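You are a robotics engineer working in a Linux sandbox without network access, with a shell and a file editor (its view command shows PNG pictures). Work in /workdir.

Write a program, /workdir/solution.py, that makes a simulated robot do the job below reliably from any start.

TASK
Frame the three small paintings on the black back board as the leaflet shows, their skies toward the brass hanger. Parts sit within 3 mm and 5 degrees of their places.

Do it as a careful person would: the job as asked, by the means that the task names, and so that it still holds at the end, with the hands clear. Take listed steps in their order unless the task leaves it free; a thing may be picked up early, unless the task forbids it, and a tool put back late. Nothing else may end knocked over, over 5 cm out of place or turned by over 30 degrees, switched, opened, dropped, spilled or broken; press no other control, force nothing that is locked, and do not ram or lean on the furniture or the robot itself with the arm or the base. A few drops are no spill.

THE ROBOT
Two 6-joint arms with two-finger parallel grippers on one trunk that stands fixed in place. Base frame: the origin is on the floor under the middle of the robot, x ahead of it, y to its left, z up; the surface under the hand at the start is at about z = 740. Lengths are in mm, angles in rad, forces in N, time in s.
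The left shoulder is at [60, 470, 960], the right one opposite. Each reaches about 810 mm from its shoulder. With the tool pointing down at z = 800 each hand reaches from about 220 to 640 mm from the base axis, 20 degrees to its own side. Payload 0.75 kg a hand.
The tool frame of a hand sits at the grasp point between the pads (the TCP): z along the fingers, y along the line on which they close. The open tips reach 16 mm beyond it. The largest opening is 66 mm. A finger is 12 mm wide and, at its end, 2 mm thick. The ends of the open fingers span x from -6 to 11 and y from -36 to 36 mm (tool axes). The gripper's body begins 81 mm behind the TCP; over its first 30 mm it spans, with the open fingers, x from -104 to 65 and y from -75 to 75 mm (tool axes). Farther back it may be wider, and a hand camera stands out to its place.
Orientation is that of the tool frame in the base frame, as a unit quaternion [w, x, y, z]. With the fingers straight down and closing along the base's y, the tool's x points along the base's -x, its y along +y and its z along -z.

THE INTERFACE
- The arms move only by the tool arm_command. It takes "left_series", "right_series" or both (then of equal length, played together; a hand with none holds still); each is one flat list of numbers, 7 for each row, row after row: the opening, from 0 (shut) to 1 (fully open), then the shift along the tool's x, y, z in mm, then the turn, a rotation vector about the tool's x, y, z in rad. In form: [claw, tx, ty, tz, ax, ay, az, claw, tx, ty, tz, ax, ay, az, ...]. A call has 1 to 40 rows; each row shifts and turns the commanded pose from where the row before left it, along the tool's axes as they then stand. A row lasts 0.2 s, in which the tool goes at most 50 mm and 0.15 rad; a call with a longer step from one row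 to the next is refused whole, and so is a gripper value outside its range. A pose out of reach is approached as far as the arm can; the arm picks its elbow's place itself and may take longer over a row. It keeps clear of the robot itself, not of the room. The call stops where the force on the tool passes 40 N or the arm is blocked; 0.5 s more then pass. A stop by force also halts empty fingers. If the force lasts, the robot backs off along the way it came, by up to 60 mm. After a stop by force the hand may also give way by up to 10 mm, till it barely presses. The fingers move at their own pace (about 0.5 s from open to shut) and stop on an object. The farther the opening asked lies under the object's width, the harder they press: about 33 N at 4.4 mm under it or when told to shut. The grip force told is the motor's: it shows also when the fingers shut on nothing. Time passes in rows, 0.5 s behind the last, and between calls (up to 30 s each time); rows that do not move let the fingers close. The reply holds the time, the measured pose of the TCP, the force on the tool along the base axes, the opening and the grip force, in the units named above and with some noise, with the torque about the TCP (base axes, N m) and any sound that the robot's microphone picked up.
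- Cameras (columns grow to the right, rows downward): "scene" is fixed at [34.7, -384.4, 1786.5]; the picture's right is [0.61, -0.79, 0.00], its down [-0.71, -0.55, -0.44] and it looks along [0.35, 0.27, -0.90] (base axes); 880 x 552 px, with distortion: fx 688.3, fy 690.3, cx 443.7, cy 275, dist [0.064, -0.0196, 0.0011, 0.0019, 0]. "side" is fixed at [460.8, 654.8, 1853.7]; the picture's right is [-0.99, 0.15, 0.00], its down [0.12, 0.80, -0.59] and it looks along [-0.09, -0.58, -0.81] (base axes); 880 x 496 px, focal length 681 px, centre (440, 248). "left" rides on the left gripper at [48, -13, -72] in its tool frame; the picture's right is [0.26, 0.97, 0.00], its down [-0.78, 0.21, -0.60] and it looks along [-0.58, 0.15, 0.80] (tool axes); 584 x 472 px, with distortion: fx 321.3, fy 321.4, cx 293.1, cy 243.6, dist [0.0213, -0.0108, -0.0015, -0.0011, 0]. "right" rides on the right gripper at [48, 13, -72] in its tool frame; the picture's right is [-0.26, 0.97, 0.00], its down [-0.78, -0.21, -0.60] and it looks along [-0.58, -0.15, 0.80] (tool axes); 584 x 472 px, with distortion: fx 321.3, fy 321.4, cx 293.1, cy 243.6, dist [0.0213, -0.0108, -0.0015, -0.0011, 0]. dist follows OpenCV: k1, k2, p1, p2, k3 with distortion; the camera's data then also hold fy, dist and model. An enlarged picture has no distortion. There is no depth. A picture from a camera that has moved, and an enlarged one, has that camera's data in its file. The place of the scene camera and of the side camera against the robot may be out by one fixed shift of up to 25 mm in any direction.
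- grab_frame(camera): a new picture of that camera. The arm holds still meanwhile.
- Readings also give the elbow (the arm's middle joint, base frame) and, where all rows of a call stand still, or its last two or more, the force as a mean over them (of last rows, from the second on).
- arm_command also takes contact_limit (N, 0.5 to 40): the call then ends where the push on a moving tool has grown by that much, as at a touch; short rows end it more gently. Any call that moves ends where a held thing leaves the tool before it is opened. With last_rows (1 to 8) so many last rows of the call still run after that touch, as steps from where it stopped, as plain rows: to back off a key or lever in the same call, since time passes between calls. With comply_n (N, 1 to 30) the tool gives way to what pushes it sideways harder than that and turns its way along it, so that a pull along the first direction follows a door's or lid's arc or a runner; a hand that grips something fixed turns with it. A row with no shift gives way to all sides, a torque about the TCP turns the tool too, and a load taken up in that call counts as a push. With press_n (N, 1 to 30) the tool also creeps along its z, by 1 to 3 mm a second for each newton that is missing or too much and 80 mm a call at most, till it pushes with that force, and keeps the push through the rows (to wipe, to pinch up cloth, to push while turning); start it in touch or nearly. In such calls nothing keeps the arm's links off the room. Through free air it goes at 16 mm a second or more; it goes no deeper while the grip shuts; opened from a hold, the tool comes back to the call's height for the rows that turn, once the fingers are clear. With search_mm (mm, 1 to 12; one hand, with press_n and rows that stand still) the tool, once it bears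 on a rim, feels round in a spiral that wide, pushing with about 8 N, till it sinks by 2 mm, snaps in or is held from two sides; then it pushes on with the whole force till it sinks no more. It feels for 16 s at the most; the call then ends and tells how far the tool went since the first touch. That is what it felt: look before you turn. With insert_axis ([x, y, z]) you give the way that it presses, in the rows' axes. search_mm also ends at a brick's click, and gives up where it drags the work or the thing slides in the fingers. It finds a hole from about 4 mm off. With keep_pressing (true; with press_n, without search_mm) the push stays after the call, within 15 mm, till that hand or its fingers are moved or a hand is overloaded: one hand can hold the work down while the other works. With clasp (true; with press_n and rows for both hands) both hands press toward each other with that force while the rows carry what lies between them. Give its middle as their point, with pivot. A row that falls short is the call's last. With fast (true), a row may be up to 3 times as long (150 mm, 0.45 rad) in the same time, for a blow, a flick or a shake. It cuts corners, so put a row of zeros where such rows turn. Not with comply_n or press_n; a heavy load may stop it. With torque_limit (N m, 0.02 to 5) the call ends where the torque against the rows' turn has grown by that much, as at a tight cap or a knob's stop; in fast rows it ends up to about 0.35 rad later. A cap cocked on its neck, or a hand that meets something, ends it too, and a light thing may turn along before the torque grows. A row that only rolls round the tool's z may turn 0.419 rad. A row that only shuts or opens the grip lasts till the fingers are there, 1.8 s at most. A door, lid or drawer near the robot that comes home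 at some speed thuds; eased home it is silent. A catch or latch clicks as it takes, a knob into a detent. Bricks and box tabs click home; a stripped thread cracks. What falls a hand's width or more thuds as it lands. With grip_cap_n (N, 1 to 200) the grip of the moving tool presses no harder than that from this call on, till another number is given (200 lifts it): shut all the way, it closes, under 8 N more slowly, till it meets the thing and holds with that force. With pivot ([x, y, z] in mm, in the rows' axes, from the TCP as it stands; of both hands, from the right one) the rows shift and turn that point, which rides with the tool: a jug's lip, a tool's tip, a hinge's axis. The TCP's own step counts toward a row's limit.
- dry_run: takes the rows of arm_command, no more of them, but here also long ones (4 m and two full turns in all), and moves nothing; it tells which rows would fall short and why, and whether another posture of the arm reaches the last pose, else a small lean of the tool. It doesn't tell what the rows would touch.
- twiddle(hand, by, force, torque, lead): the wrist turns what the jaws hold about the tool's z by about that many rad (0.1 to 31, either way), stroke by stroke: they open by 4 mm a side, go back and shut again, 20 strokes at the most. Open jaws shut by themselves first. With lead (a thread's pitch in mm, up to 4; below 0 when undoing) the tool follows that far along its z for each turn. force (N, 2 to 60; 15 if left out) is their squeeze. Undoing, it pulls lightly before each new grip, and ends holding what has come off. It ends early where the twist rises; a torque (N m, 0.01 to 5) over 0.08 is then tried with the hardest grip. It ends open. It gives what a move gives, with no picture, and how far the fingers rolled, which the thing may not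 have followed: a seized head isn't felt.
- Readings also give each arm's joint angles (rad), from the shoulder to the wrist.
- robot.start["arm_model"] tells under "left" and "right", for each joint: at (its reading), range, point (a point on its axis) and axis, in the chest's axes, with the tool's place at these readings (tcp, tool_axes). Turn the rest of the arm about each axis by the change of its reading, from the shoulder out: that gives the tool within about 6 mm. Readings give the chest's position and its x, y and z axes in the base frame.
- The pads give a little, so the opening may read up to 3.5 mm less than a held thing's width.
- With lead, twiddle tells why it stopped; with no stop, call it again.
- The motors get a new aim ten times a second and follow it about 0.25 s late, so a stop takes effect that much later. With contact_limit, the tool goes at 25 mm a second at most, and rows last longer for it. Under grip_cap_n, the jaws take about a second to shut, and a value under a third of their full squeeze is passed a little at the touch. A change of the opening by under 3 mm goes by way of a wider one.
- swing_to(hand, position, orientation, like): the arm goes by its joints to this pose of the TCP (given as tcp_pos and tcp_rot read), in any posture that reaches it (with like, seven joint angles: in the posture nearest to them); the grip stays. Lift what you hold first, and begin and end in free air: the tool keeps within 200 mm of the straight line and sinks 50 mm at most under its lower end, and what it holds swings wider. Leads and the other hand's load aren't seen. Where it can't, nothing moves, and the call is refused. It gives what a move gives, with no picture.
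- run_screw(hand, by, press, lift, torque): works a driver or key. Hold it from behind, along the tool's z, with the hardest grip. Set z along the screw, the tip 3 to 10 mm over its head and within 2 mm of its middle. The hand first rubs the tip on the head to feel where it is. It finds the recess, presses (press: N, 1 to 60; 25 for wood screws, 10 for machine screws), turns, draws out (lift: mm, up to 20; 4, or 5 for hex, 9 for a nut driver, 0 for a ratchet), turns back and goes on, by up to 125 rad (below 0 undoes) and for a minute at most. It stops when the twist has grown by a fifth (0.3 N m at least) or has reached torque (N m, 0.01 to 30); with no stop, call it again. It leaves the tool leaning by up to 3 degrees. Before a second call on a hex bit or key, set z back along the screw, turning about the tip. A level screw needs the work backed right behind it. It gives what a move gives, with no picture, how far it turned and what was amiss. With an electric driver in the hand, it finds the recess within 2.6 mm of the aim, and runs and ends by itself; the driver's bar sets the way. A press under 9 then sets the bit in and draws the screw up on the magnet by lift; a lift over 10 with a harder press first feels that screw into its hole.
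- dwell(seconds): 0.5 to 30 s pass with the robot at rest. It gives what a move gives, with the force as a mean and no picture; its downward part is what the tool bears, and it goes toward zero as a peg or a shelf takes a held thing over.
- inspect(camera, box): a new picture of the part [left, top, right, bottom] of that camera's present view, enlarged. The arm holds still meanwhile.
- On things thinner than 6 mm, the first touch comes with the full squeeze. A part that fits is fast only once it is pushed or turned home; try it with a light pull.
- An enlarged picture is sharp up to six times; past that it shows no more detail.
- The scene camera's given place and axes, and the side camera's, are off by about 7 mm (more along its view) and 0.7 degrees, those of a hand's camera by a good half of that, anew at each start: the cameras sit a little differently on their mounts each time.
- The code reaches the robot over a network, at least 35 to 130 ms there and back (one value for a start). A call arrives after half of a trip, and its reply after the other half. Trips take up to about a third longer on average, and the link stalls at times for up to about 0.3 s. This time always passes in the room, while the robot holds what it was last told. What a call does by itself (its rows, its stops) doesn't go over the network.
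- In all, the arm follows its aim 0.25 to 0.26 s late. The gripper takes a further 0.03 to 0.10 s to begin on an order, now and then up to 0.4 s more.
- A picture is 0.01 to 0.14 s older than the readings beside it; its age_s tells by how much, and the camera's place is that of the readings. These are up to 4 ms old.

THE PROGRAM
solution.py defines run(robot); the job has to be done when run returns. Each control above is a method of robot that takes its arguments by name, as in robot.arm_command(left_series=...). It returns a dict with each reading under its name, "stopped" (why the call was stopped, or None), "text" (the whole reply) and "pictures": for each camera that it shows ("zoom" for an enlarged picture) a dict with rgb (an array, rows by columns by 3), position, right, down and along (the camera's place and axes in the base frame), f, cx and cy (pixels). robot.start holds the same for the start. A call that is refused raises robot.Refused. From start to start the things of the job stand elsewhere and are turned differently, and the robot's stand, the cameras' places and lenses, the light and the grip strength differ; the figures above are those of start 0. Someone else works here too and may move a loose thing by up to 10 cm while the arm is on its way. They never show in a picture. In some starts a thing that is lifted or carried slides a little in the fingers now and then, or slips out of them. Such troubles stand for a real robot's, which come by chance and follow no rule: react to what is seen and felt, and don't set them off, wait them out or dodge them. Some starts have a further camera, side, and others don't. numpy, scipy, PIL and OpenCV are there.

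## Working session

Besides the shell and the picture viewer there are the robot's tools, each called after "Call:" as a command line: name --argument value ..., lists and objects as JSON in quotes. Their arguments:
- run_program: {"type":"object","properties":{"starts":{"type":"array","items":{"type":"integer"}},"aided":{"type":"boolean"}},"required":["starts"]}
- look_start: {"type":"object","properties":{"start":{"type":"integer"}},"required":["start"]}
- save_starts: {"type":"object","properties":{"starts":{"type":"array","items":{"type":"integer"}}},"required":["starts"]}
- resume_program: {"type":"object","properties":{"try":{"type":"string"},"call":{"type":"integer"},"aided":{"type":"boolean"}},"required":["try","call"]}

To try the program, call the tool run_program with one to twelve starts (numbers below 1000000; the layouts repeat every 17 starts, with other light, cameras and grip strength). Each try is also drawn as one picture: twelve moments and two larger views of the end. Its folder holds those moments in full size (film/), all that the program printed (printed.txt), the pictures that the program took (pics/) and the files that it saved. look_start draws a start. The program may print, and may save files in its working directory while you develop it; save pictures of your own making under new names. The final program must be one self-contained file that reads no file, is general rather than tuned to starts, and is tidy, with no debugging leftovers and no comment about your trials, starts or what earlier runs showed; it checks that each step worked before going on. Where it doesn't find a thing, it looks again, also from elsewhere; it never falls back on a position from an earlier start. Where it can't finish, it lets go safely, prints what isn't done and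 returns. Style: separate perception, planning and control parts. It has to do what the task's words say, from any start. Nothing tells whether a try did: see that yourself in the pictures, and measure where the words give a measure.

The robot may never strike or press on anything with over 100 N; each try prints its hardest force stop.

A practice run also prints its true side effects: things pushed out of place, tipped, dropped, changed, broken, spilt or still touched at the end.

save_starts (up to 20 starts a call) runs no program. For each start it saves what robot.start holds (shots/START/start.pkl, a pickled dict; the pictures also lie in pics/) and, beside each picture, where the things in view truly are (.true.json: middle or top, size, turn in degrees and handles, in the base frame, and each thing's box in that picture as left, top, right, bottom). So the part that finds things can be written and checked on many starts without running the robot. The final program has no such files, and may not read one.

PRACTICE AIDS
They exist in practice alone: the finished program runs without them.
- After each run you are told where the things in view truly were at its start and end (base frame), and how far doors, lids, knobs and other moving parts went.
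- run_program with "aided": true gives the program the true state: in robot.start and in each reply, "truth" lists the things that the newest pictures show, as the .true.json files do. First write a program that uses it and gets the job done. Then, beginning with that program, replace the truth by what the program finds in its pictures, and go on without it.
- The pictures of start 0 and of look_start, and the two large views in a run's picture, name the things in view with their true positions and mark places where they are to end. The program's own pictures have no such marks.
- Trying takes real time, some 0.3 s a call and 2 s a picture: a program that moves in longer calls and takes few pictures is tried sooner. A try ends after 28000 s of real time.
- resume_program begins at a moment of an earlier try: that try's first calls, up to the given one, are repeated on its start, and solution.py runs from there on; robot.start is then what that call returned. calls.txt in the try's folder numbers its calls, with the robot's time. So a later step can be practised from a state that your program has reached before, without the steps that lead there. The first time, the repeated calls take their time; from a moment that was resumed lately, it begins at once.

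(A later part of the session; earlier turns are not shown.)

```bash
cd /workdir && for f in src/50*.py src/60*.py; do echo "#### $f"; cat $f; done
```

```text
#### src/50_plan.py

# ======================================================================================================
# Planning
# ======================================================================================================

REACH = 594.0
PLATFORM_FRONT, PLATFORM_TOP = 178.0, 844.0
FINGERS_DOWN = np.diag([-1.0, 1, -1])
FINGER_END = np.array([(-2.4, 0, FINGER_TIP), (7.6, 0, FINGER_TIP)])
HAND_OUTLINE = np.array([(x, sign * y, z) for sign in (1, -1) for x, y, z in (
    (-108, 26, -81), (-108, 26, -130), (-35, 72, -81), (35, 72, -81), (68, 34, -60), (0, 50, -200))], float)
TRANSFER_COST = 3.0
DEAD_END = 3 * TRANSFER_COST


class Grasps:
    """Ways to take a thing across its width: tool poses in the thing's frame, and what each one costs."""

    def __init__(self, width, centres, offsets, tip_height, leans=(0, 10, 18, 25, 31)):
        self.width, self.opening = width, min(66.0, width + 16)
        tools, costs = [], []
        signed = sorted({sign * lean for lean in leans for sign in (1, -1)})
        for centre, offset, lean, flip in itertools.product(centres, offsets, deg(signed), (0, np.pi)):
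            turn = rot("z", flip) @ FINGERS_DOWN @ rot("y", lean)
            middle = turn @ (2.6, 0, 9.0)
            tools.append(centre @ pose((offset - middle[0], 0, tip_height - (FINGER_END @ turn[2]).min()), turn))
            costs.append(2.0 * (lean / deg(30)) ** 2 + 0.4 * abs(lean) / deg(30) + 0.8 * (offset / max(offsets)) ** 2)
        self.tools, self.costs = np.array(tools), np.array(costs)


GRASPS = {kind: Grasps(54, [np.eye(4)], (-22, -11, 0, 11, 22), 4.5) for kind in PAINTINGS}
GRASPS[LONG] = Grasps(22, [np.eye(4)], (-44, -22, 0, 22, 44), 4.5, (0, 10, 18, 25))
GRASPS[SHORT] = Grasps(22, [np.eye(4)], (-30, -15, 0, 15, 30), 4.5, (0, 10, 18, 25))
GRASPS[BOARD] = Grasps(39.3, [place for _, place in STEPS[0]], (-24, 0, 24), 0.5, (0, 12, 22, 30))


def outline_of(kind, spacing=24.0):
    """Points around a kind's foot."""
    corners = corners_of(kind)
    sides = [np.linspace(a, b, int(np.ceil(np.linalg.norm(b - a) / spacing)), endpoint=False)
             for a, b in zip(corners, np.roll(corners, -1, 0))]
    if kind is BOARD:
        sides.append([(-14, kind.bounds[1], 0), (14, kind.bounds[1], 0)])
    return np.concatenate(sides)


def gap_between(kind, poses, other_kind, other_pose):
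    """The distance between the feet of a kind at many poses and another at one pose; zero if they overlap."""
    relative = inverse(other_pose) @ poses
    return np.minimum(box_distance(apply(relative, outline_of(kind)), other_kind.half).min(-1),
                      box_distance(apply(inverse(relative), outline_of(other_kind)), kind.half).min(-1))


def distance_between(start, end):
    return np.linalg.norm(end[..., :2, 3] - start[..., :2, 3], axis=-1)


def turn_between(start, end):
    return wrap(yaw_of(end) - yaw_of(start))


def blend(start, end, share):
    """Level poses part of the way from start to end."""
    place = start[..., :3, 3] + share * (end[..., :3, 3] - start[..., :3, 3])
    return pose(place, rot("z", yaw_of(start) + share * turn_between(start, end)))


def within_reach(side, tool, reach=REACH - 6):
    """The pose, drawn level toward the shoulder as far as the arm needs."""
    wrist = wrist_of(side, tool)
    excess = 1 - np.sqrt(reach ** 2 - wrist[2] ** 2) / np.hypot(*wrist[:2])
    return pose(-max(excess, 0) * wrist * (1, 1, 0)) @ tool


def nearer_side(at):
    return "left" if at[1, 3] > 0 else "right"


def facing_away(side, point, lean, turn=0.0):
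    """The axes of a tool at a point, with its camera toward the shoulder; a negative lean points it outward."""
    away = np.arctan2(*(np.asarray(point)[:2] - SHOULDER[side][:2])[::-1])
    return rot("z", away + turn) @ FINGERS_DOWN @ rot("y", lean)


def gaze(side, point, distance, lean=0.0, turn=0.0):
    """A tool pose from which the hand's camera sees a point of the table."""
    axes = facing_away(side, point, lean, turn)
    sight = CAMERA_MOUNT[side][:3, 3] + distance * rot("y", -deg(20))[:, 2]
    return within_reach(side, pose((point[0], point[1], TABLE) - axes @ sight, axes), 570)


def eased(count):
    return (1 - np.cos(np.pi * np.arange(1, count + 1) / count)) / 2


def path_between(side, start, end):
    """Tool poses from start to end, with the wrist on a straight line and the hand turning about the vertical."""
    turn = turn_between(*(tool @ pose(rotation=FINGERS_DOWN) for tool in (start, end)))
    wrists = [wrist_of(side, tool) + SHOULDER[side] for tool in (start, end)]
    length, paths = np.linalg.norm(wrists[1] - wrists[0]), []
    for angle in (turn, turn - np.copysign(2 * np.pi, turn)):
        rest = Rotation.from_matrix((rot("z", angle) @ start[:3, :3]).T @ end[:3, :3]).as_rotvec()
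        shares = eased(int(np.ceil(max(length / 22, np.hypot(angle, np.linalg.norm(rest)) / 0.07, 1.5))))
        turns = rot("z", shares * angle) @ start[:3, :3] @ Rotation.from_rotvec(shares[:, None] * rest).as_matrix()
        paths.append(pose(wrists[0] + shares[:, None] * (wrists[1] - wrists[0]) + HAND * turns[:, :, 2], turns))
    return min(paths, key=lambda path: np.abs(np.diff(joints_for(side, np.r_[start[None], path])[:, 5])).max())


class Move:
    """Bring a thing to a place on the board or to a spot on the table, with one hand and one grasp.

    The grasp is the tool's pose in the thing's frame, and the width is what the fingers close on.
    A width of zero means that the shut fingers press on the thing and draw it along.
    """

    def __init__(self, cost, thing, side, grasp, width, place=None, spot=None):
        self.cost, self.thing, self.side, self.grasp, self.width = cost, thing, side, grasp, width
        self.place, self.spot = place, spot


def best_grasp(cost, thing, costs, **goal):
    """The move with the cheapest of the costs, which are given for each hand and grasp."""
    grasps, (side, index) = GRASPS[thing.kind], np.unravel_index(costs.argmin(), costs.shape)
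    return Move(cost, thing, SIDES[side], grasps.tools[index], grasps.width, **goal)


class Planner:
    """Chooses where the board is to lie, and which hand brings each part there in what way."""

    def __init__(self, world, table):
        self.world, self.table = world, table
        self.penalty = {thing: np.zeros((2, len(GRASPS[thing.kind].costs))) for thing in world.things}
        self.blocked = []

    # ----- what a pose costs -----

    def crowding(self, points):
        """How far sets of points reach into the robot's platform or into unknown things."""
        platform = np.minimum(PLATFORM_FRONT + 8 - points[..., 0], PLATFORM_TOP + 8 - points[..., 2])
        return np.maximum(platform, self.table.intrusion(points)).max(-1)

    def strain(self, side, tools, margin=0.0):
        """The cost of having the tool at these poses; inf where it can't be, with a margin for errors."""
        stretch = np.linalg.norm(wrist_of(side, tools), axis=-1) + margin
        cost = np.full(stretch.shape, np.inf)
        near = (stretch < REACH) & (stretch > 230)
        crowding = self.crowding(apply(tools[near], HAND_OUTLINE))
        usable = (np.abs(joints_for(side, tools[near])[:, 5]) < 2.85 - margin / 100) & (crowding < 25)
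        cost[near] = np.where(usable, np.maximum(stretch[near] - 560, 0) / 60 + crowding / 5, np.inf)
        return cost

    def strains(self, kind, poses, margin=0.0):
        """The strain for each pose of a thing, each hand and each grasp."""
        tools = poses[..., None, :, :] @ GRASPS[kind].tools
        return np.stack([self.strain(side, tools, margin) for side in SIDES], -2)

    @staticmethod
    def grasp_distances(kind, grasp):
        relative = inverse(grasp) @ GRASPS[kind].tools
        return np.linalg.norm(relative[:, :3, 3], axis=1) + 60 * Rotation.from_matrix(relative[:, :3, :3]).magnitude()

    def distrust(self, move):
        """Make a grasp that has failed, and those like it, dearer."""
        distances = self.grasp_distances(move.thing.kind, move.grasp)
        self.penalty[move.thing][SIDES.index(move.side)] += 0.8 * np.exp(-distances / 25)

    def pick_costs(self, thing):
        """The cost of taking a thing where it lies, for each hand and grasp. A held thing keeps its grasp."""
        world, grasps = self.world, GRASPS[thing.kind]
        if thing.holder:
            cost = np.full(self.penalty[thing].shape, np.inf)
            cost[SIDES.index(thing.holder), self.grasp_distances(thing.kind, inverse(world.in_hand(thing))).argmin()] = 0
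            return cost
        at, outer = world.pose_of(thing), grasps.opening / 2
        tips = apply(at @ grasps.tools, [(x, sign * y, z) for sign in (1, -1) for x, y, z in (
            (-8, outer + 8, 0), (12, outer + 8, 0), (2, outer, 15))])
        cost = grasps.costs + self.penalty[thing] + self.strains(thing.kind, at)
        for other in self.neighbours(thing):
            gap = box_distance(apply(inverse(world.pose_of(other)), tips.reshape(-1, 3)), other.kind.half)
            cost += np.maximum(3 - gap.reshape(len(tips), -1).min(1), 0)
        return cost

    def route(self, side, start, end, load=np.zeros((0, 3))):
        """Tool poses from start to end; the hand turns where it and its load (points in its frame) have room."""
        wrists = [wrist_of(side, tool) + SHOULDER[side] for tool in (start, end)]
        routes = [path_between(side, start, end)]
        for x, share in itertools.product((300, 360, 420, 480), (0, 0.5, 1)):
            y = (1 - share) * wrists[0][1] + share * wrists[1][1]
            stops = [within_reach(side, pose((x - wrist[0], y - wrist[1], 0)) @ tool)
                     for tool, wrist in zip((start, end), wrists)]
            routes.append(np.concatenate([path_between(side, a, b) for a, b in zip([start] + stops, stops + [end])]))
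        points = np.r_[HAND_OUTLINE, load]
        points = np.concatenate([points + shift for shift in ((12, 12, 0), (12, -12, 0), (-12, 12, 0), (-12, -12, 0))])
        return min(routes, key=lambda path: len(path) + 5 * self.crowding(apply(path, points)).max())

    # ----- the table and the board -----

    def neighbours(self, thing):
        return [other for other in self.world.things if other is not thing and other.loose]

    def open_places(self):
        """For each of the leaflet's steps, the kinds and places that are still empty."""
        steps = [[(kind, place) for kind, place in step if not any(place is part.place for part in self.world.seated)]
                 for step in STEPS]
        return [step for step in steps if step]

    def places_for(self, kind):
        return [place for step in self.open_places() for wanted, place in step if wanted is kind]

    def spots(self, kind, spacing, turns):
        """Level poses at which a kind lies wholly on the free table."""
        x, y, yaw = np.meshgrid(np.arange(240, 640, spacing), np.arange(-560, 400, spacing),
                                np.arange(turns) * 2 * np.pi / turns)
        poses = flat_pose(x.ravel(), y.ravel(), TABLE, yaw.ravel())
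        return poses[self.table.room(apply(poses, outline_of(kind))).min(-1) > (10 if kind is BOARD else 22)]

    def meets(self, thing, ends, other):
        """Whether a thing, slid to each of these poses, would run into another one or end close to it."""
        start, at = self.world.pose_of(thing), self.world.pose_of(other)
        gaps = [gap_between(thing.kind, blend(start, ends, share), other.kind, at) for share in np.linspace(0.2, 1, 5)]
        return (np.min(gaps, 0) < 8) | (gaps[-1] < 16)

    def handover_cost(self, kind, boards):
        """For each pose of the board, the cost of the best spot beside it that both hands reach."""
        spots = self.spots(kind, 25, 16)
        spots = spots[(np.abs(spots[:, 1, 3]) < 200) & (yaw_of(spots) > -0.1) & (yaw_of(spots) < 3)]
        costs = (self.strains(kind, spots, 6) + GRASPS[kind].costs).min(-1).sum(-1)
        best = np.full(len(boards), np.inf)
        for index in np.argsort(costs)[:min(np.isfinite(costs).sum(), 400)]:
            unsettled = np.flatnonzero(np.isinf(best))
            best[unsettled[gap_between(BOARD, boards[unsettled], kind, spots[index]) > 30]] = costs[index]
        return best

    def fetch_cost(self, part, put, handover):
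        """The cost of bringing a part to a place, in one go or by way of the table, for each pose of the board."""
        pick = self.pick_costs(part)
        first = pick.min(-1)
        if np.isinf(first.min()):
            first[SIDES.index(nearer_side(self.world.pose_of(part)))] = TRANSFER_COST
        first = np.minimum(first, first.min() + handover[:, None])
        relayed = TRANSFER_COST + 1 + (first + (put + GRASPS[part.kind].costs).min(-1)).min(-1)
        return np.minimum((pick + put).min((-1, -2)), relayed)

    def job_cost(self, boards, margin):
        """For each pose of the board, the cost of bringing all missing parts."""
        total = np.zeros(len(boards))
        for kind in filter(self.places_for, (*PAINTINGS, LONG, SHORT)):
            puts = [self.strains(kind, boards @ place, margin) for place in self.places_for(kind)]
            handover = np.minimum(self.handover_cost(kind, boards), 4 * TRANSFER_COST)
            parts = [part for part in self.world.parts if part.kind is kind and part.place is None]
            total += np.min([sum(self.fetch_cost(part, put, handover) if part.known else put.min((-1, -2))
                                 for part, put in zip(order, puts)) for order in itertools.permutations(parts)], 0)
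        return total

    def board_move(self, forced=False):
        """The drag that makes the rest of the job cheapest; None if the board lies well enough and none is forced."""
        world, board = self.world, self.world.board
        start, ends = world.pose_of(board), self.spots(BOARD, 20, 24)
        ends = ends[(distance_between(start, ends) < 260) & (np.abs(turn_between(start, ends)) < deg(100))]
        drags = self.strains(BOARD, start) + GRASPS[BOARD].costs + self.penalty[board] + self.strains(BOARD, ends, 4)
        drags += self.strains(BOARD, blend(start, ends, 0.5)) / 9
        cost = TRANSFER_COST + 0.6 * drags.min((-1, -2))
        cost += distance_between(start, ends) / 150 + np.abs(turn_between(start, ends)) / deg(90)
        for part in self.neighbours(board):
            cost += (TRANSFER_COST + 1) * self.meets(board, ends, part)
        usable = np.flatnonzero((cost < 18) & (distance_between(start, ends) > 15))
        if len(usable) == 0:
            return None
        cost = cost[usable] + self.job_cost(ends[usable], 8)
        if not cost.min() < (np.inf if forced else self.job_cost(start[None], 0)[0]):
            return None
        best = usable[cost.argmin()]
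        move = best_grasp(cost.min(), board, drags[best], spot=ends[best])
        for part in world.seated:
            if part.kind in PAINTINGS and abs(part.place[0, 3] - move.grasp[0, 3]) < 1:
                move.grasp, move.width = raised(move.grasp, 4), GRASPS[part.kind].width
        return move

    # ----- the parts -----

    def lay_aside(self, part, board, dead_end=np.inf):
        """The move to a free spot from which the part can best reach its place on a board at this pose.

        A spot from which it can't go there in one move costs as much more as the dead end says.
        """
        world, kind = self.world, part.kind
        start, at, spots = world.pose_of(world.board), world.pose_of(part), self.spots(kind, 25, 16)
        taken = [(other.kind, world.pose_of(other)) for other in self.neighbours(part)] + self.blocked
        for other_kind, other in taken + [(BOARD, blend(start, board, share)) for share in (0.33, 0.67, 1)]:
            spots = spots[gap_between(kind, spots, other_kind, other) > 24]
        if len(spots) == 0:
            return None
        there = self.strains(kind, spots, 6)
        first, second = self.pick_costs(part) + there, there + GRASPS[kind].costs
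        put = np.min([self.strains(kind, board @ place) for place in self.places_for(kind)], 0)
        onward = np.minimum((second + put).min((-1, -2)), second.min((-1, -2)) + dead_end)
        cost = first.min((-1, -2)) + onward + distance_between(at, spots) / 500 + np.abs(turn_between(at, spots)) / 8
        best = cost.argmin()
        move = best_grasp(2 * TRANSFER_COST + cost[best], part, first[best], spot=spots[best])
        return move if np.isfinite(move.cost) else None

    def pull(self, part):
        """The move that draws a part, which is too far away to be taken, toward the nearer shoulder."""
        at = self.world.pose_of(part)
        side = nearer_side(at)
        toward = apply(inverse(at), SHOULDER[side])
        along = np.clip(90 * toward[0] / np.hypot(*toward[:2]), -0.45 * part.kind.half[0], 0.45 * part.kind.half[0])
        touch = apply(at, (along, 0, part.kind.height))
        for lean in deg(np.arange(-15, -41, -5)):
            axes = facing_away(side, touch, lean)
            tool = pose(touch - axes @ FINGER_END[1], axes)
            if self.strain(side, tool[None], 12)[0] < 2:
                break
        else:
            return None
        heading = np.arctan2(*(SHOULDER[side] - touch)[1::-1]) + deg(np.arange(-60, 61, 15))
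        shifts = pose(np.concatenate([length * np.c_[np.cos(heading), np.sin(heading), 0 * heading]
                                      for length in range(50, 171, 20)]))
        ends = shifts @ flattened(at, TABLE)
        cost = (self.strains(part.kind, ends, 20) + GRASPS[part.kind].costs).min((-1, -2))
        cost += self.strain(side, shifts @ tool) + distance_between(at, ends) / 100
        cost += np.maximum(15 - self.table.room(apply(ends, outline_of(part.kind))).min(-1), 0)
        for other in self.neighbours(part):
            cost += 4 * self.meets(part, ends, other)
        best = cost.argmin()
        move = Move(3 * TRANSFER_COST + cost[best], part, side, inverse(at) @ tool, 0, spot=ends[best])
        return move if np.isfinite(move.cost) else None

    def part_move(self):
        """The cheapest move toward a place of the leaflet's present step, or None if there is none."""
        world = self.world
        board, moves = world.pose_of(world.board), []
        for kind, place in self.open_places()[0]:
            for part in (part for part in world.parts if part.kind is kind and part.loose):
                direct = TRANSFER_COST + self.pick_costs(part) + self.strains(kind, board @ place)
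                direct += min(world.misfit(part, place) / 50, 1) - 1
                moves.append(best_grasp(direct.min(), part, direct, place=place))
        if all(move.cost > 2 * TRANSFER_COST for move in moves):
            for part in list(dict.fromkeys(move.thing for move in moves)):
                moves.append(self.lay_aside(part, board) if self.pick_costs(part).min() < np.inf else self.pull(part))
        return min((move for move in moves if move and np.isfinite(move.cost)), key=lambda move: move.cost, default=None)

    def next_move(self):
        """What to do next, or None if nothing helps."""
        move = None if self.world.seated else self.board_move()
        move = move or self.part_move() or self.board_move(forced=True)
        if move and move.thing is self.world.board:
            in_the_way = [part for part in self.neighbours(move.thing) if self.meets(move.thing, move.spot, part)]
            return next(filter(None, (self.lay_aside(part, move.spot, DEAD_END) for part in in_the_way)), move)
        return move
#### src/60_control.py

# ======================================================================================================
# Control
# ======================================================================================================

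FULL_OPENING = 66.0
SAG = np.array([0.0, 0.011, -0.006, 0.0, 0.004, 0.0])
PLAY = np.array([0.004, 0.015, 0.007, 0.005, 0.005, 0.005])
STIFFNESS = np.array([185e3, 185e3, 185e3, 30e3, 30e3, 10e3])
LEVER = np.array([500.0, 500, 300, 200, 200, 100])
TOUCH_LAG = 8.0


class Trouble(Exception):
    """A step did not go as planned; the things have to be looked at again."""


class Arm:
    """Moves one arm to true poses. Each joint trails its aim by a play that friction causes; the aim leads by it.

    The lag is how far a slow descent has fallen behind its aim: the arm is soft, so a touch shows as lag.
    """

    def __init__(self, robot, world, side):
        self.robot, self.world, self.side = robot, world, side
        self.claw, self.lag = 1.0, 0.0
        self.take_in(robot.start)
        self.aim = self.joints - SAG

    @property
    def tool(self):
        return self.world.tool(self.side)

    @property
    def joints(self):
        return self.world.read_joints[self.side]

    @property
    def opening(self):
        return self.world.opening[self.side]

    def take_in(self, reading):
        self.world.note_reading(self.side, joints_in(reading, self.side), reading[self.side + "_gripper_width"])

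    def send(self, aims):
        """Command a series of joint aims. A stop raises Trouble."""
        rows, last = [], self.aim
        for aim in aims:
            step = difference(forward(self.side, last), forward(self.side, aim))
            count = int(np.max(np.abs(step) / np.repeat((27.0, 0.08), 3))) + 1
            tools = [forward(self.side, joints) for joints in np.linspace(last, aim, count + 1)]
            rows += [[self.claw, *difference(a, b).tolist()] for a, b in zip(tools, tools[1:])]
            last = aim
        self.aim = last
        for first in range(0, len(rows), 40):
            reply = self.robot.arm_command(**{self.side + "_series": sum(rows[first:first + 40], [])})
            self.take_in(reply)
            if reply["stopped"]:
                self.aim = self.joints - SAG
                raise Trouble(f"the {self.side} arm was stopped: {reply['stopped']}")

    def follow(self, tools, free=True):
        """Go through true tool poses. A long move in free air also shows where the aim stands."""
        start = last = self.joints
        lead, aims = np.clip(self.aim + SAG - start, -PLAY, PLAY), []
        for goal in self.world.joints_to_read(self.side, np.asarray(tools)):
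            moving = np.abs(goal - last) * LEVER > 0.3
            lead, last = np.where(moving, np.copysign(PLAY, goal - last), lead), np.where(moving, goal, last)
            aims.append(last - SAG + lead)
        self.lag = 0.0
        self.send(aims)
        if free:
            self.aim = self.aim + np.where(np.abs(last - start) > 0.05, 0.7, 0.0) * (self.joints - last)

    def travel(self, tool):
        self.follow(path_between(self.side, self.tool, tool))

    def rise(self, height):
        self.travel(within_reach(self.side, raised(self.tool, height), REACH + 4))

    def nudge(self, shift, turn):
        """Move the aim by a small shift and turn, given along the base's axes."""
        start = self.tool
        goal = pose(start[:3, 3] + shift, Rotation.from_rotvec(turn).as_matrix() @ start[:3, :3])
        step = self.world.joints_to_read(self.side, goal) - self.joints
        self.send([self.aim + step / 2, self.aim + step])

    def creep(self, goal, held=np.eye(4), tolerance=1.0, reach=40.0, steps=30):
        """Bring a frame that rides with the tool down to a goal in small steps, mending its sideways miss on the way.

        Turns are weighed by how far they move a point at the reach. Returns False if something stops the descent.
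        """
        for _ in range(steps):
            at = self.tool @ held
            shift, turn = goal[:3, 3] - at[:3, 3], goal[:3, :3] @ difference(at, goal)[3:]
            turn *= reach * np.abs(turn) > tolerance * np.array([2.0, 2.0, 1.0])
            sideways = np.hypot(*shift[:2])
            aligned = sideways < tolerance and not turn[2]
            if shift[2] > -1 or aligned and self.lag > TOUCH_LAG - 0.5:
                break
            drop = np.clip(min(0.5 - shift[2], TOUCH_LAG - self.lag), 0, 2.5 if aligned else 1.0)
            self.nudge(np.r_[shift[:2] * min(0.7, 1.5 / sideways), -drop], np.clip(0.8 * turn, -0.02, 0.02))
            self.lag = max(self.lag + drop + (self.tool @ held)[2, 3] - at[2, 3], 0)
        return (self.tool @ held)[2, 3] < goal[2, 3] + 1

    def push(self, force):
        """Lead the joints so far that the tool bears down with about this force."""
        down = self.tool[:3, :3].T @ (0, 0, -force)
        extra = tool_jacobian(self.side, self.joints)[:3].T @ down / STIFFNESS
        lead = np.clip(self.aim + SAG - self.joints, -PLAY, PLAY)
        self.send([self.joints - SAG + np.where(np.abs(extra) > 0.3 * PLAY, np.copysign(PLAY, extra), lead) + extra])

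    def relax(self):
        """Take back any push: aim where the arm is."""
        self.send([self.joints - SAG])

    def set_opening(self, opening):
        """Choose the opening that the next move brings with it."""
        self.claw = float(np.clip(opening / FULL_OPENING, 0, 1))

    def grip(self, opening):
        self.set_opening(opening)
        self.send([self.aim] * 2)

    def swing(self, joints):
        """Go by the joints to a posture in free air."""
        count = int(np.ceil(np.abs(joints - self.joints).max() / 0.06)) + 1
        self.send(self.aim + eased(count)[:, None] * (joints - SAG - self.aim))
```

```bash
cd /workdir && cat src/70*.py; echo '#### debug'; cat dev/debug.py; echo '### lib'; cat dev/lib.py; cat dev/build.py dev/lg.sh dev/p7.py
```

```text
# ======================================================================================================
# The job
# ======================================================================================================

PARKED = np.array([-1.05, -0.43, 1.99, 0.0, 1.58, 0.0])
CARRY_HEIGHT = 55.0
IN_HAND = spread((0.6, 1.0, 0.6), (1.0, 0.4, 1.0))
GRIP_WIDTHS = (spread(0.3, 0.3), spread((5, 1, 3), (1, 5, 1)), spread((14, 1.5, 7), (2, 12, 2)))
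SEARCH_POINTS = ((380, 250), (560, 250), (380, 0), (560, 0), (380, -250), (560, -250), (380, -500), (560, -500))
FEELING_OFFSETS = ((0, 0), (2, 0), (-2, 0), (0, 1.5), (0, -1.5))
MOST_SETBACKS = 24
MOST_STEPS = 80


class Job:
    def __init__(self, robot):
        self.robot, self.world = robot, World()
        self.arms = {side: Arm(robot, self.world, side) for side in SIDES}
        self.eyes = Eyes(robot, self.world)
        self.planner, self.move, self.calibrated, self.surveyed = None, None, set(), False

    # ----- moving about -----

    def go(self, side, tool):
        """Travel above the things: first up if need be, then by a clear route."""
        arm = self.arms[side]
        if arm.tool[2, 3] < TABLE + 100:
            arm.rise(TABLE + 115 - arm.tool[2, 3])
        arm.follow(self.planner.route(side, arm.tool, tool))

    def park(self, side):
        arm = self.arms[side]
        if np.abs(arm.joints - PARKED).max() > 0.1:
            if arm.tool[2, 3] < TABLE + 200:
                self.go(side, gaze(side, (min(arm.tool[0, 3], 450), arm.tool[1, 3]), 340))
            arm.set_opening(FULL_OPENING)
            arm.swing(PARKED)

    def make_room_for(self, side):
        self.park(SIDES[1 - SIDES.index(side)])

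    # ----- looking -----

    def survey(self):
        """With the arms out of the way, check all things in the fixed cameras and look for those that are lost."""
        world, eyes = self.world, self.eyes
        for side in SIDES:
            self.park(side)
        picture = eyes.take("scene")
        eyes.review(picture)
        for name in eyes.fixed[1:]:
            if world.lost:
                eyes.seek(eyes.take(name))
        if self.planner is None:
            known = [(thing.kind, world.pose_of(thing)) for thing in world.things if thing.known]
            if not known:
                raise Trouble("nothing was found on the table")
            self.planner = Planner(world, TableMap(picture, world.camera(picture), known))
        self.planner.blocked.clear()
        self.surveyed = True

    def search(self):
        """Look for lost things with the hands' cameras, from over the table."""
        for point in SEARCH_POINTS:
            if self.world.lost:
                side = nearer_side(pose((*point, 0)))
                self.make_room_for(side)
                self.go(side, gaze(side, point, 330, -0.2))
                self.eyes.seek(self.eyes.take(side), area_around(point, 180))

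    def calibrate(self, side):
        """Learn an arm's joint errors from a few looks at the board and its surroundings."""
        world, eyes = self.world, self.eyes
        middle = world.pose_of(world.board)[:3, 3]
        self.make_room_for(side)
        for look, view in enumerate(((330, -0.2, 0), (270, -0.1, 0.5), (270, -0.3, -0.5))):
            self.arms[side].travel(gaze(side, middle, *view))
            picture = eyes.take(side)
            eyes.calibrate(picture)
            if not (look and eyes.track(picture, world.board) or eyes.find(picture, world.board, area_around(middle, 140))):
                raise Trouble("the board is not where it was seen")
            self.track_others(picture, world.board)
        self.calibrated.add(side)

    def track_others(self, picture, but):
        for thing in self.world.things:
            if thing.loose and thing is not but and self.eyes.in_view(picture, thing) > 0.8:
                self.eyes.track(picture, thing, [spread(0.7, 0.5)])

    def look_at(self, side, thing, needed=True):
        """Refine a thing's pose from the hand. Raises Trouble if it has moved by much, or is needed and not seen."""
        before, picture = self.world.pose_of(thing), self.eyes.take(side)
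        if not self.eyes.track(picture, thing) and needed:
            raise Trouble(f"the {thing.kind.name} is not where it was seen")
        step = difference(before, self.world.pose_of(thing))
        if np.linalg.norm(step[:3]) > 20 or np.linalg.norm(step[3:]) > deg(10):
            raise Trouble(f"the {thing.kind.name} has moved")
        return picture

    def check_grip(self, part, picture):
        if not self.eyes.track(picture, part, GRIP_WIDTHS):
            raise Trouble(f"the {part.kind.name} is not in the hand as it was")

    def sits(self, move):
        """Look from above whether a part sits at its place."""
        world, arm = self.world, self.arms[move.side]
        arm.set_opening(FULL_OPENING)
        view = within_reach(move.side, raised(world.pose_of(world.board) @ move.place @ move.grasp, 90))
        if distance_between(arm.tool, view) < 30:
            arm.travel(view)
        else:
            self.go(move.side, view)
        move.thing.known = False
        picture = self.look_at(move.side, world.board, needed=False)
        return self.eyes.check_seat(picture, move.thing, move.place)

    # ----- handling -----

    def opening_for(self, move):
        """The opening around a thing: narrower on the board, where other parts stand close by."""
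        on_board = self.world.pose_of(move.thing)[2, 3] > TABLE + 5
        return min(move.width + (10 if on_board and move.width < 30 else 16), FULL_OPENING)

    def reach_for(self, move):
        """Bring the open fingers down around a thing, looking at it on the way."""
        world, arm, thing = self.world, self.arms[move.side], move.thing
        arm.set_opening(FULL_OPENING)
        self.go(move.side, within_reach(move.side, raised(world.pose_of(thing) @ move.grasp, 120)))
        self.track_others(self.look_at(move.side, thing), thing)
        arm.travel(raised(world.pose_of(thing) @ move.grasp, 40))
        self.look_at(move.side, thing)
        arm.set_opening(self.opening_for(move))
        grasp = world.pose_of(thing) @ move.grasp
        arm.travel(raised(grasp, 24))
        arm.creep(raised(grasp, 1), tolerance=2.0)
        if arm.tool[2, 3] > grasp[2, 3] + 5:
            raise Trouble(f"the fingers did not get down around the {thing.kind.name}")

    def close_on(self, move):
        arm = self.arms[move.side]
        arm.grip(0)
        if not -4 < arm.opening - move.width < 2:
            raise Trouble(f"the fingers did not close on the {move.thing.kind.name}")

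    def take(self, move):
        world, arm, part = self.world, self.arms[move.side], move.thing
        self.reach_for(move)
        self.close_on(move)
        held = inverse(arm.tool) @ world.pose_of(part)
        square = Rotation.from_rotvec(np.cross(held[:3, 1], (0, np.sign(held[1, 1]), 0))).as_matrix()
        world.hold(part, move.side, pose(held[:3, 3] * (1, 0, 1), square @ held[:3, :3]), IN_HAND)
        self.check_grip(part, self.eyes.take(move.side))

    def tool_for(self, part, at):
        return within_reach(part.holder, at @ inverse(self.world.in_hand(part)), REACH + 6)

    def carry(self, part, at):
        """Lift a held part and bring it, level, over a pose."""
        arm = self.arms[part.holder]
        arm.travel(self.tool_for(part, flattened(self.world.pose_of(part), TABLE + CARRY_HEIGHT)))
        goal = self.tool_for(part, flattened(at, TABLE + CARRY_HEIGHT))
        arm.follow(self.planner.route(part.holder, arm.tool, goal, apply(self.world.in_hand(part), outline_of(part.kind))))

    def let_go(self, move):
        world, arm = self.world, self.arms[move.side]
        arm.relax()
        world.lay(move.thing, world.pose_of(move.thing), spread(1.5, 1.5))
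        arm.grip(self.opening_for(move))
        arm.rise(35)

    def lay_down(self, move):
        """Lower a held part onto its spot of the table."""
        world, arm, part = self.world, self.arms[move.side], move.thing
        self.carry(part, move.spot)
        self.eyes.track(self.eyes.take(move.side), part, GRIP_WIDTHS)
        arm.travel(self.tool_for(part, raised(move.spot, 14)))
        arm.creep(raised(move.spot, -1), world.in_hand(part), 5.0, 200)
        if world.pose_of(part)[2, 3] > TABLE + 7 and len(self.planner.blocked) < 3:
            self.planner.blocked.append((part.kind, move.spot))
            raise Trouble(f"something lies where the {part.kind.name} was to be laid")
        self.let_go(move)
        world.lay(part, flattened(world.pose_of(part), TABLE), LIES_FLAT)

    def insert(self, move):
        """Lower a held part over its block or pins, feeling about if it lands on them."""
        world, arm, part = self.world, self.arms[move.side], move.thing
        is_painting = part.kind in PAINTINGS
        rim, reach = (BLOCK_TOP if is_painting else PIN_TOP) - SLAB, 85 if part.kind is LONG else 45

        def place_at(x, y, height):
            return world.pose_of(world.board) @ move.place @ pose((x, y, height))

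        def look(needed=False):
            self.check_grip(part, self.look_at(move.side, world.board, needed))

        def height():
            return apply(inverse(place_at(0, 0, 0)) @ world.pose_of(part), corners_of(part.kind))[:, 2].max()

        view = place_at(0, 0 if is_painting else 36, 70)
        self.carry(part, view)
        for attempt in range(3):
            arm.travel(self.tool_for(part, view))
            look(needed=True)
            arm.travel(self.tool_for(part, place_at(0, 0, 35)))
            arm.travel(self.tool_for(part, place_at(0, 0, rim + 16)))
            look()
            arm.creep(place_at(0, 0, rim + 6), world.in_hand(part), 1.2, reach)
            look()
            for x, y in FEELING_OFFSETS:
                arm.creep(place_at(x, y, 0), world.in_hand(part), 0.9, reach, 10 if x or y else 24)
                if height() < rim - 2:
                    break
            trace("down", 1, difference(place_at(0, 0, 0), world.pose_of(part)))
            arm.push(4)
            look()
            trace("push", round(height(), 1), difference(place_at(0, 0, 0), world.pose_of(part)))
            if height() < rim - 2:
                return
            arm.rise(30)
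        raise Trouble(f"the {part.kind.name} does not go into its place")

    def fit_in(self, move):
        if self.world.misfit(move.thing, move.place) < 12 and self.sits(move):
            return
        self.take(move)
        self.insert(move)
        self.let_go(move)
        if not self.sits(move):
            raise Trouble(f"the {move.thing.kind.name} does not sit at its place")

    def slide(self, move, grasp):
        """Move the hand as if it slid a thing over the table to its spot."""
        start = self.world.pose_of(move.thing)
        count = int((distance_between(start, move.spot) + 150 * abs(turn_between(start, move.spot))) / 10) + 2
        self.arms[move.side].follow([blend(start, move.spot, share) @ grasp for share in eased(count)], free=False)
        self.arms[move.side].relax()

    def drag_board(self, move):
        world, arm, board = self.world, self.arms[move.side], self.world.board
        self.reach_for(move)
        arm.push(1.5)
        self.close_on(move)
        grasp = inverse(world.pose_of(board)) @ arm.tool
        self.slide(move, grasp)
        world.lay(board, flattened(arm.tool @ inverse(grasp), TABLE), LIES_FLAT + spread((2.5, 2.5, 0), (0, 0, 2.5)))
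        arm.grip(self.opening_for(move))
        arm.rise(100)
        self.look_at(move.side, board)

    def pull(self, move):
        """Draw a part nearer with the shut fingers pressed on its top."""
        world, arm, part = self.world, self.arms[move.side], move.thing
        arm.set_opening(FULL_OPENING)
        self.go(move.side, gaze(move.side, world.pose_of(part)[:3, 3], 240, -0.35))
        self.look_at(move.side, part)
        arm.set_opening(0)
        touch = world.pose_of(part) @ move.grasp
        self.go(move.side, within_reach(move.side, raised(touch, 45), REACH))
        arm.travel(raised(touch, 8))
        arm.creep(raised(touch, -6), tolerance=4.0, reach=0)
        self.slide(move, raised(move.grasp, -8))
        arm.rise(60)
        part.known = self.surveyed = False

    # ----- the course of the job -----

    def do(self, move):
        self.make_room_for(move.side)
        if move.thing is self.world.board:
            self.drag_board(move)
        elif move.width == 0:
            self.pull(move)
        elif move.place is None:
            self.take(move)
            self.lay_down(move)
        else:
            self.fit_in(move)

    def free_hands(self):
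        """After a setback: lay down what is still held, and take the fingers off what they touch."""
        world, move = self.world, self.move
        arm, thing = self.arms[move.side], move.thing
        if thing.holder and arm.opening > move.width - 8:
            move = self.planner.lay_aside(thing, world.pose_of(world.board), DEAD_END)
            self.lay_down(move or Move(0, thing, thing.holder, None, self.move.width,
                                       spot=flattened(world.pose_of(thing), TABLE)))
        elif thing.holder:
            world.lay(thing, flattened(world.pose_of(thing), TABLE), LIES_FLAT)
            thing.known = False
        elif move.width and arm.opening > move.width - 8:
            arm.grip(max(self.opening_for(move), min(arm.opening + 6, FULL_OPENING)))
        self.move = None

    def step(self):
        """Do the next thing that is due. Returns whether the job is done and has been checked."""
        world = self.world
        if self.move:
            self.free_hands()
        elif not self.surveyed:
            self.survey()
            return world.board.known and not self.planner.open_places()
        elif world.board.known and len(self.calibrated) < len(SIDES):
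            self.calibrate(next(side for side in SIDES if side not in self.calibrated))
        elif world.board.known and not self.planner.open_places():
            self.surveyed = False
        else:
            self.move = self.planner.next_move() if world.board.known else None
            if self.move:
                self.do(self.move)
                self.move = None
            else:
                lost = world.lost
                self.search()
                if world.lost == lost:
                    raise Trouble(f"the {lost[0].kind.name} is not found" if lost else "no part is within reach")
        return False

    def run(self):
        setbacks = 0
        for _ in range(MOST_STEPS):
            try:
                if self.step():
                    print("The triptych is framed.")
                    return
            except (Trouble, self.robot.Refused) as trouble:
                print(f"Setback: {trouble}.")
                setbacks, self.surveyed = setbacks + 1, False
                if self.move:
                    self.planner.distrust(self.move)
                if setbacks >= MOST_SETBACKS:
                    break
        self.give_up()

    def give_up(self):
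        for action in (lambda: self.move and self.free_hands(), lambda: self.park("left"), lambda: self.park("right")):
            try:
                action()
            except (Trouble, self.robot.Refused) as trouble:
                print(f"Setback: {trouble}.")
        print("Not done: " + ", ".join(f"the {part.kind.name}" for part in self.world.parts if part.place is None)
              + " not at its place.")


def run(robot):
    Job(robot).run()
#### debug


# ---------------- development only ----------------
import pickle, time, traceback
np.set_printoptions(precision=2, suppress=True, linewidth=220)
_LOG = open("log.txt", "w"); _STATE = {"call": 0, "pic": 0, "truth": [], "t": 0}
def trace(*a):
    if a and a[0] in ("down", "push"): a = (a[0], a[1], a[2] * [1, 1, 1, 57.3, 57.3, 57.3])
    print(f"[{_STATE['call']}]", *a, file=_LOG, flush=True)
class _Robot:
    def __init__(s, r): s.r = r; s.start = r.start; s.Refused = r.Refused; _STATE["truth"] = r.start.get("truth", [])
    def __getattr__(s, n):
        def f(**k):
            _STATE["call"] += 1; rep = getattr(s.r, n)(**k)
            if rep.get("stopped"): trace("STOPPED", rep["stopped"], rep["text"][:300])
            elif n == "arm_command" and not rep["text"].startswith("t:"): trace("TEXT", rep["text"].split("\nt:")[0][:200])
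            if "truth" in rep and rep.get("pictures"): _STATE["truth"] = rep["truth"]
            if rep.get("pictures"): _STATE["pic"] += 1
            return rep
        return f
def _truth(thing, at):
    best = None
    for tr in _STATE["truth"]:
        n = tr["name"].replace(" frame", "")
        if n != thing.kind.name: continue
        T = flat_pose(*tr["centre"][:2], tr["foot_top_z"][0], deg(tr["yaw"]))
        T = T @ pose((0, -13, 0)) if thing.kind is BOARD else T @ flat_pose(0, 0, 0, deg(90)) if thing.kind in PAINTINGS else T
        d = difference(T, at) * [1, 1, 1, 57.3, 57.3, 57.3]
        if best is None or np.linalg.norm(d[:3]) < np.linalg.norm(best[:3]): best = d
    return "" if best is None else f"err {best.round(1)}"
_fit, _accept, _follow, _do, _cal = Eyes.fit, Eyes.accept, Arm.follow, Job.do, Eyes.calibrate
_SNAPS = {}
def _snap(eyes, picture):
    w = eyes.world; places = [p for step in STEPS for _, p in step]
    _SNAPS[_STATE["call"]] = dict(k=getattr(picture, "k", _STATE["pic"]), name=picture.name, gains=dict(eyes.gains), value=list(w.value.values()), cov=np.float32(w.covariance), joints=dict(w.read_joints), opening=dict(w.opening), truth=_STATE["truth"],
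        things=[(t.known, t.holder, None if t.place is None else [p is t.place for p in places].index(True)) for t in w.things])
_prep = Eyes.prepare
def _dprep(s, picture):
    picture.k = _STATE["pic"]; picture = _prep(s, picture); _snap(s, picture); return picture
Eyes.prepare = _dprep
def _dfit(s, picture, thing, at, cov):
    if not hasattr(picture, "fits"): picture.fits = []; picture.call = _STATE["call"]; _snap(s, picture)
    f = _fit(s, picture, thing, at, cov)
    picture.fits.append(f)
    trace(f"  fit {picture.name} {thing.kind.name[:5]}{'*' if thing.holder else ''} sup {f.support:.2f} wk {f.weakest:.2f} n {f.count:.0f} lk {f.likeness:.2f} v {f.in_view:.2f} d", difference(at, f.at) * [1, 1, 1, 57.3, 57.3, 57.3])
    im = picture.raw[:, :, ::-1].copy()
    for g in picture.fits:
        if g.samples is None: continue
        e = g.samples
        for p, a in zip(picture.distort(e.pixels + e.normal * (e.found * e.agrees)[:, None]), e.agrees):
            cv2.circle(im, tuple(int(v) for v in np.rint((p - 0.5) * 16)), 18, (0, 255, 0) if a else (0, 0, 255), -1, cv2.LINE_AA, 4)
    cv2.imwrite(f"fit_{picture.call:03d}.jpg", im)
    return f
def _daccept(s, picture, thing, fit):
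    m = s.world.surprise(picture, thing, fit); _accept(s, picture, thing, fit)
    r = s.world.rows[thing]
    trace(f"     surprise {m:.0f} sd", np.sqrt(np.diag(s.world.covariance[r, r])) * [1, 1, 1, 57.3, 57.3, 57.3], _truth(thing, s.world.pose_of(thing)))
def _dfollow(s, tools, free=True):
    q0 = s.joints; _follow(s, tools, free); T = np.asarray(tools)[-1]; g = s.world.joints_to_read(s.side, T)
    trace(f"  mv {s.side[0]} n{len(tools)} to", T[:3, 3].round(), "miss", (s.tool - T)[:3, 3].round(1), "dq", np.round(1000 * (g - q0)).astype(int), "e", np.round(1000 * (s.joints - g), 1))
_creep, _nudge = Arm.creep, Arm.nudge
def _dcreep(s, goal, held=np.eye(4), *a, **k):
    hist = []
    def note():
        e = difference(goal, s.tool @ held); v = goal[:3, :3] @ e[:3] if goal[2, 2] < 0.99 else e[:3]
        hist.append(f"{v[0]:.1f},{v[1]:.1f},{v[2]:.1f}/{1000 * e[5]:.0f}")
    def nudge(a, b): _nudge(s, a, b); note()
    note(); s.nudge = nudge
    try: ok = _creep(s, goal, held, *a, **k)
    finally: del s.nudge
    trace("  creep", ok, len(hist) - 1, "z", goal[2, 3].round(), " ".join(hist)); return ok
Arm.creep = _dcreep
def _ddo(s, mv):
    trace("MOVE", mv.thing.kind.name, mv.side, f"lean {np.degrees(np.arcsin(mv.grasp[2, 0])):.0f} off {mv.grasp[0, 3]:.0f} cost {mv.cost:.1f}", "place" if mv.spot is None else (mv.spot[:2, 3], np.degrees(yaw_of(mv.spot)).round()))
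    _do(s, mv)
def _dcal(s, picture):
    ok = _cal(s, picture); trace("  mount", picture.name, ok, difference(CAMERA_MOUNT[picture.name], s.world.value[picture.name]) * [1, 1, 1, 57.3, 57.3, 57.3], "joints", np.round(1000 * s.world.value["joints", picture.name])); return ok
_seat = Eyes.check_seat
def _dseat(s, picture, part, place):
    wanted = s.world.expect(picture, s.world.board)[0] @ place
    ok = _seat(s, picture, part, place); trace("  SEAT", picture.name, part.kind.name, ok, "miss %.1f" % corner_miss(part.kind, wanted, picture.fits[-1].at)); return ok
Eyes.check_seat = _dseat
_print = print
def print(*a, **k):
    if "file" in k: return _print(*a, **k)
    trace("PRINT", *a); _print(f"[{_STATE['call']}]", str(a[0])[:70])
Eyes.fit, Eyes.accept, Arm.follow, Job.do, Eyes.calibrate = _dfit, _daccept, _dfollow, _ddo, _dcal
_run = run
def run(robot):
    t0 = time.time()
    try: _run(_Robot(robot))
    except Exception:
        trace(traceback.format_exc()); print(traceback.format_exc()[-70:])
    pickle.dump(_SNAPS, open("snaps.pkl", "wb"))
    trace("real time", time.time() - t0, "cpu", time.process_time())
### lib
import sys,glob,pickle,time; sys.path.insert(0,'/workdir/dev')
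for _f in sorted(glob.glob('/workdir/src/*.py')): exec(compile(open(_f).read(),_f,'exec'))
from data import *
np.set_printoptions(precision=2,suppress=True,linewidth=200)
_s=open('/workdir/dev/geo.py').read(); exec(_s[_s.index('def draw('):_s.index('MOUNTS=')])
def truth_of(tr):
    n=tr['name']; k=BOARD if 'back' in n else LONG if 'long' in n else SHORT if 'short f' in n else {p.name:p for p in PAINTINGS}.get(n)
    if k is None: return None,None
    T=flat_pose(*tr['centre'][:2],tr['foot_top_z'][0],deg(tr['yaw']))
    return k,(T@pose((0,-13,0)) if k is BOARD else T@flat_pose(0,0,0,deg(90)) if k in PAINTINGS else T)
KINDS=(BOARD,FOREST,LAKE,FIELD,LONG,SHORT)
exec(_s[_s.index('def sample_params('):])
import json
def load_pic(path,name=None):
    d=json.load(open(path[:-4]+'.json')); d=d.get('camera',d)
    d['rgb']=cv2.imread(path)[:,:,::-1]; return Picture(name or path.split('_')[-1][:-4],d)
def run_dir(n): return glob.glob(f'/workdir/runs/{n}_*')[0] if '_' not in str(n) else f'/workdir/runs/{n}'
_SN={}
def snaps(run):
    if run not in _SN: _SN[run]=pickle.load(open(run_dir(run)+'/snaps.pkl','rb'))
    return _SN[run]
def replay(run,call):
    d=run_dir(run); sn=snaps(run)[call]; w=World(); places=[p for step in STEPS for _,p in step]
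    for k,v in zip(list(w.value),sn['value']): w.value[k]=v
    w.covariance=np.float64(sn['cov']); w.read_joints=dict(sn['joints']); w.opening=dict(sn['opening'])
    for t,(k,h,p) in zip(w.things,sn['things']): t.known,t.holder,t.place=k,h,None if p is None else places[p]
    e=Eyes.__new__(Eyes); e.world=w; e.gains=dict(sn['gains']); e.close_up=lambda p,*a:p
    f=[x for x in sorted(glob.glob(d+'/pics/*.png'),key=lambda x:int(x.split('/')[-1].split('_')[0])) if '/000_' not in x][sn['k']-1]
    p=load_pic(f,sn['name']); p.balance(e.gains[p.name]); return e,w,p
import glob,sys
s=''.join(open(f).read() for f in sorted(glob.glob('/workdir/src/*.py')))
for extra in sys.argv[1:]: s+=open('/workdir/dev/'+extra+'.py').read()
open('/workdir/solution.py','w').write(s); compile(s,'solution.py','exec'); print(len(s.splitlines()),'lines')
import os,runpy; os.makedirs('/tmp/chk',exist_ok=True); os.chdir('/tmp/chk'); assert 'run' in runpy.run_path('/workdir/solution.py')
#!/bin/bash
# lg.sh RUNFOLDER FROM [TO]
awk -F'[][]' -v a=$2 -v b=${3:-99999} '$2+0>=a && $2+0<=b' /workdir/runs/$1*/log.txt | sed -e 's/  */ /g' -e 's/\[ /[/g' | cut -c1-${W:-200}
from lib import *
LAY=pickle.load(open('lay.pkl','rb'))
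def setup(s):
    room,depth,TR=LAY[s]; m=TableMap.__new__(TableMap); m._room,m._depth=room,depth
    w=World()
    for n,T in TR: w.lay([t for t in w.things if t.kind.name==n and not t.known][0],T,LIES_FLAT)
    return w,Planner(w,m)
def desc(mv):
    g=mv.grasp; lean=np.degrees(np.arcsin(g[2,0]))
    return '%s%s%+.0f'%(mv.thing.kind.name[:2],mv.side[0].upper(),lean)+('' if mv.spot is None else '->(%.0f,%.0f,%.0f)'%(*mv.spot[:2,3],np.degrees(yaw_of(mv.spot))))
if __name__=='__main__':
  for s in map(int,sys.argv[1:]):
    w,p=setup(s); t0=time.time(); b=w.pose_of(w.board); line='%d (%.0f,%.0f,%.0f): '%(s,*b[:2,3],np.degrees(yaw_of(b)))
    for i in range(20):
        if not p.open_places(): break
        mv=p.next_move()
        if mv is None: line+=' STUCK'; break
        line+=' '+('PULL' if mv.width==0 else '')+desc(mv)
        if mv.place is not None: mv.thing.place=mv.place
        else: w.lay(mv.thing,mv.spot,LIES_FLAT)
    print(line,'%.0fs'%(time.time()-t0),flush=True)
```

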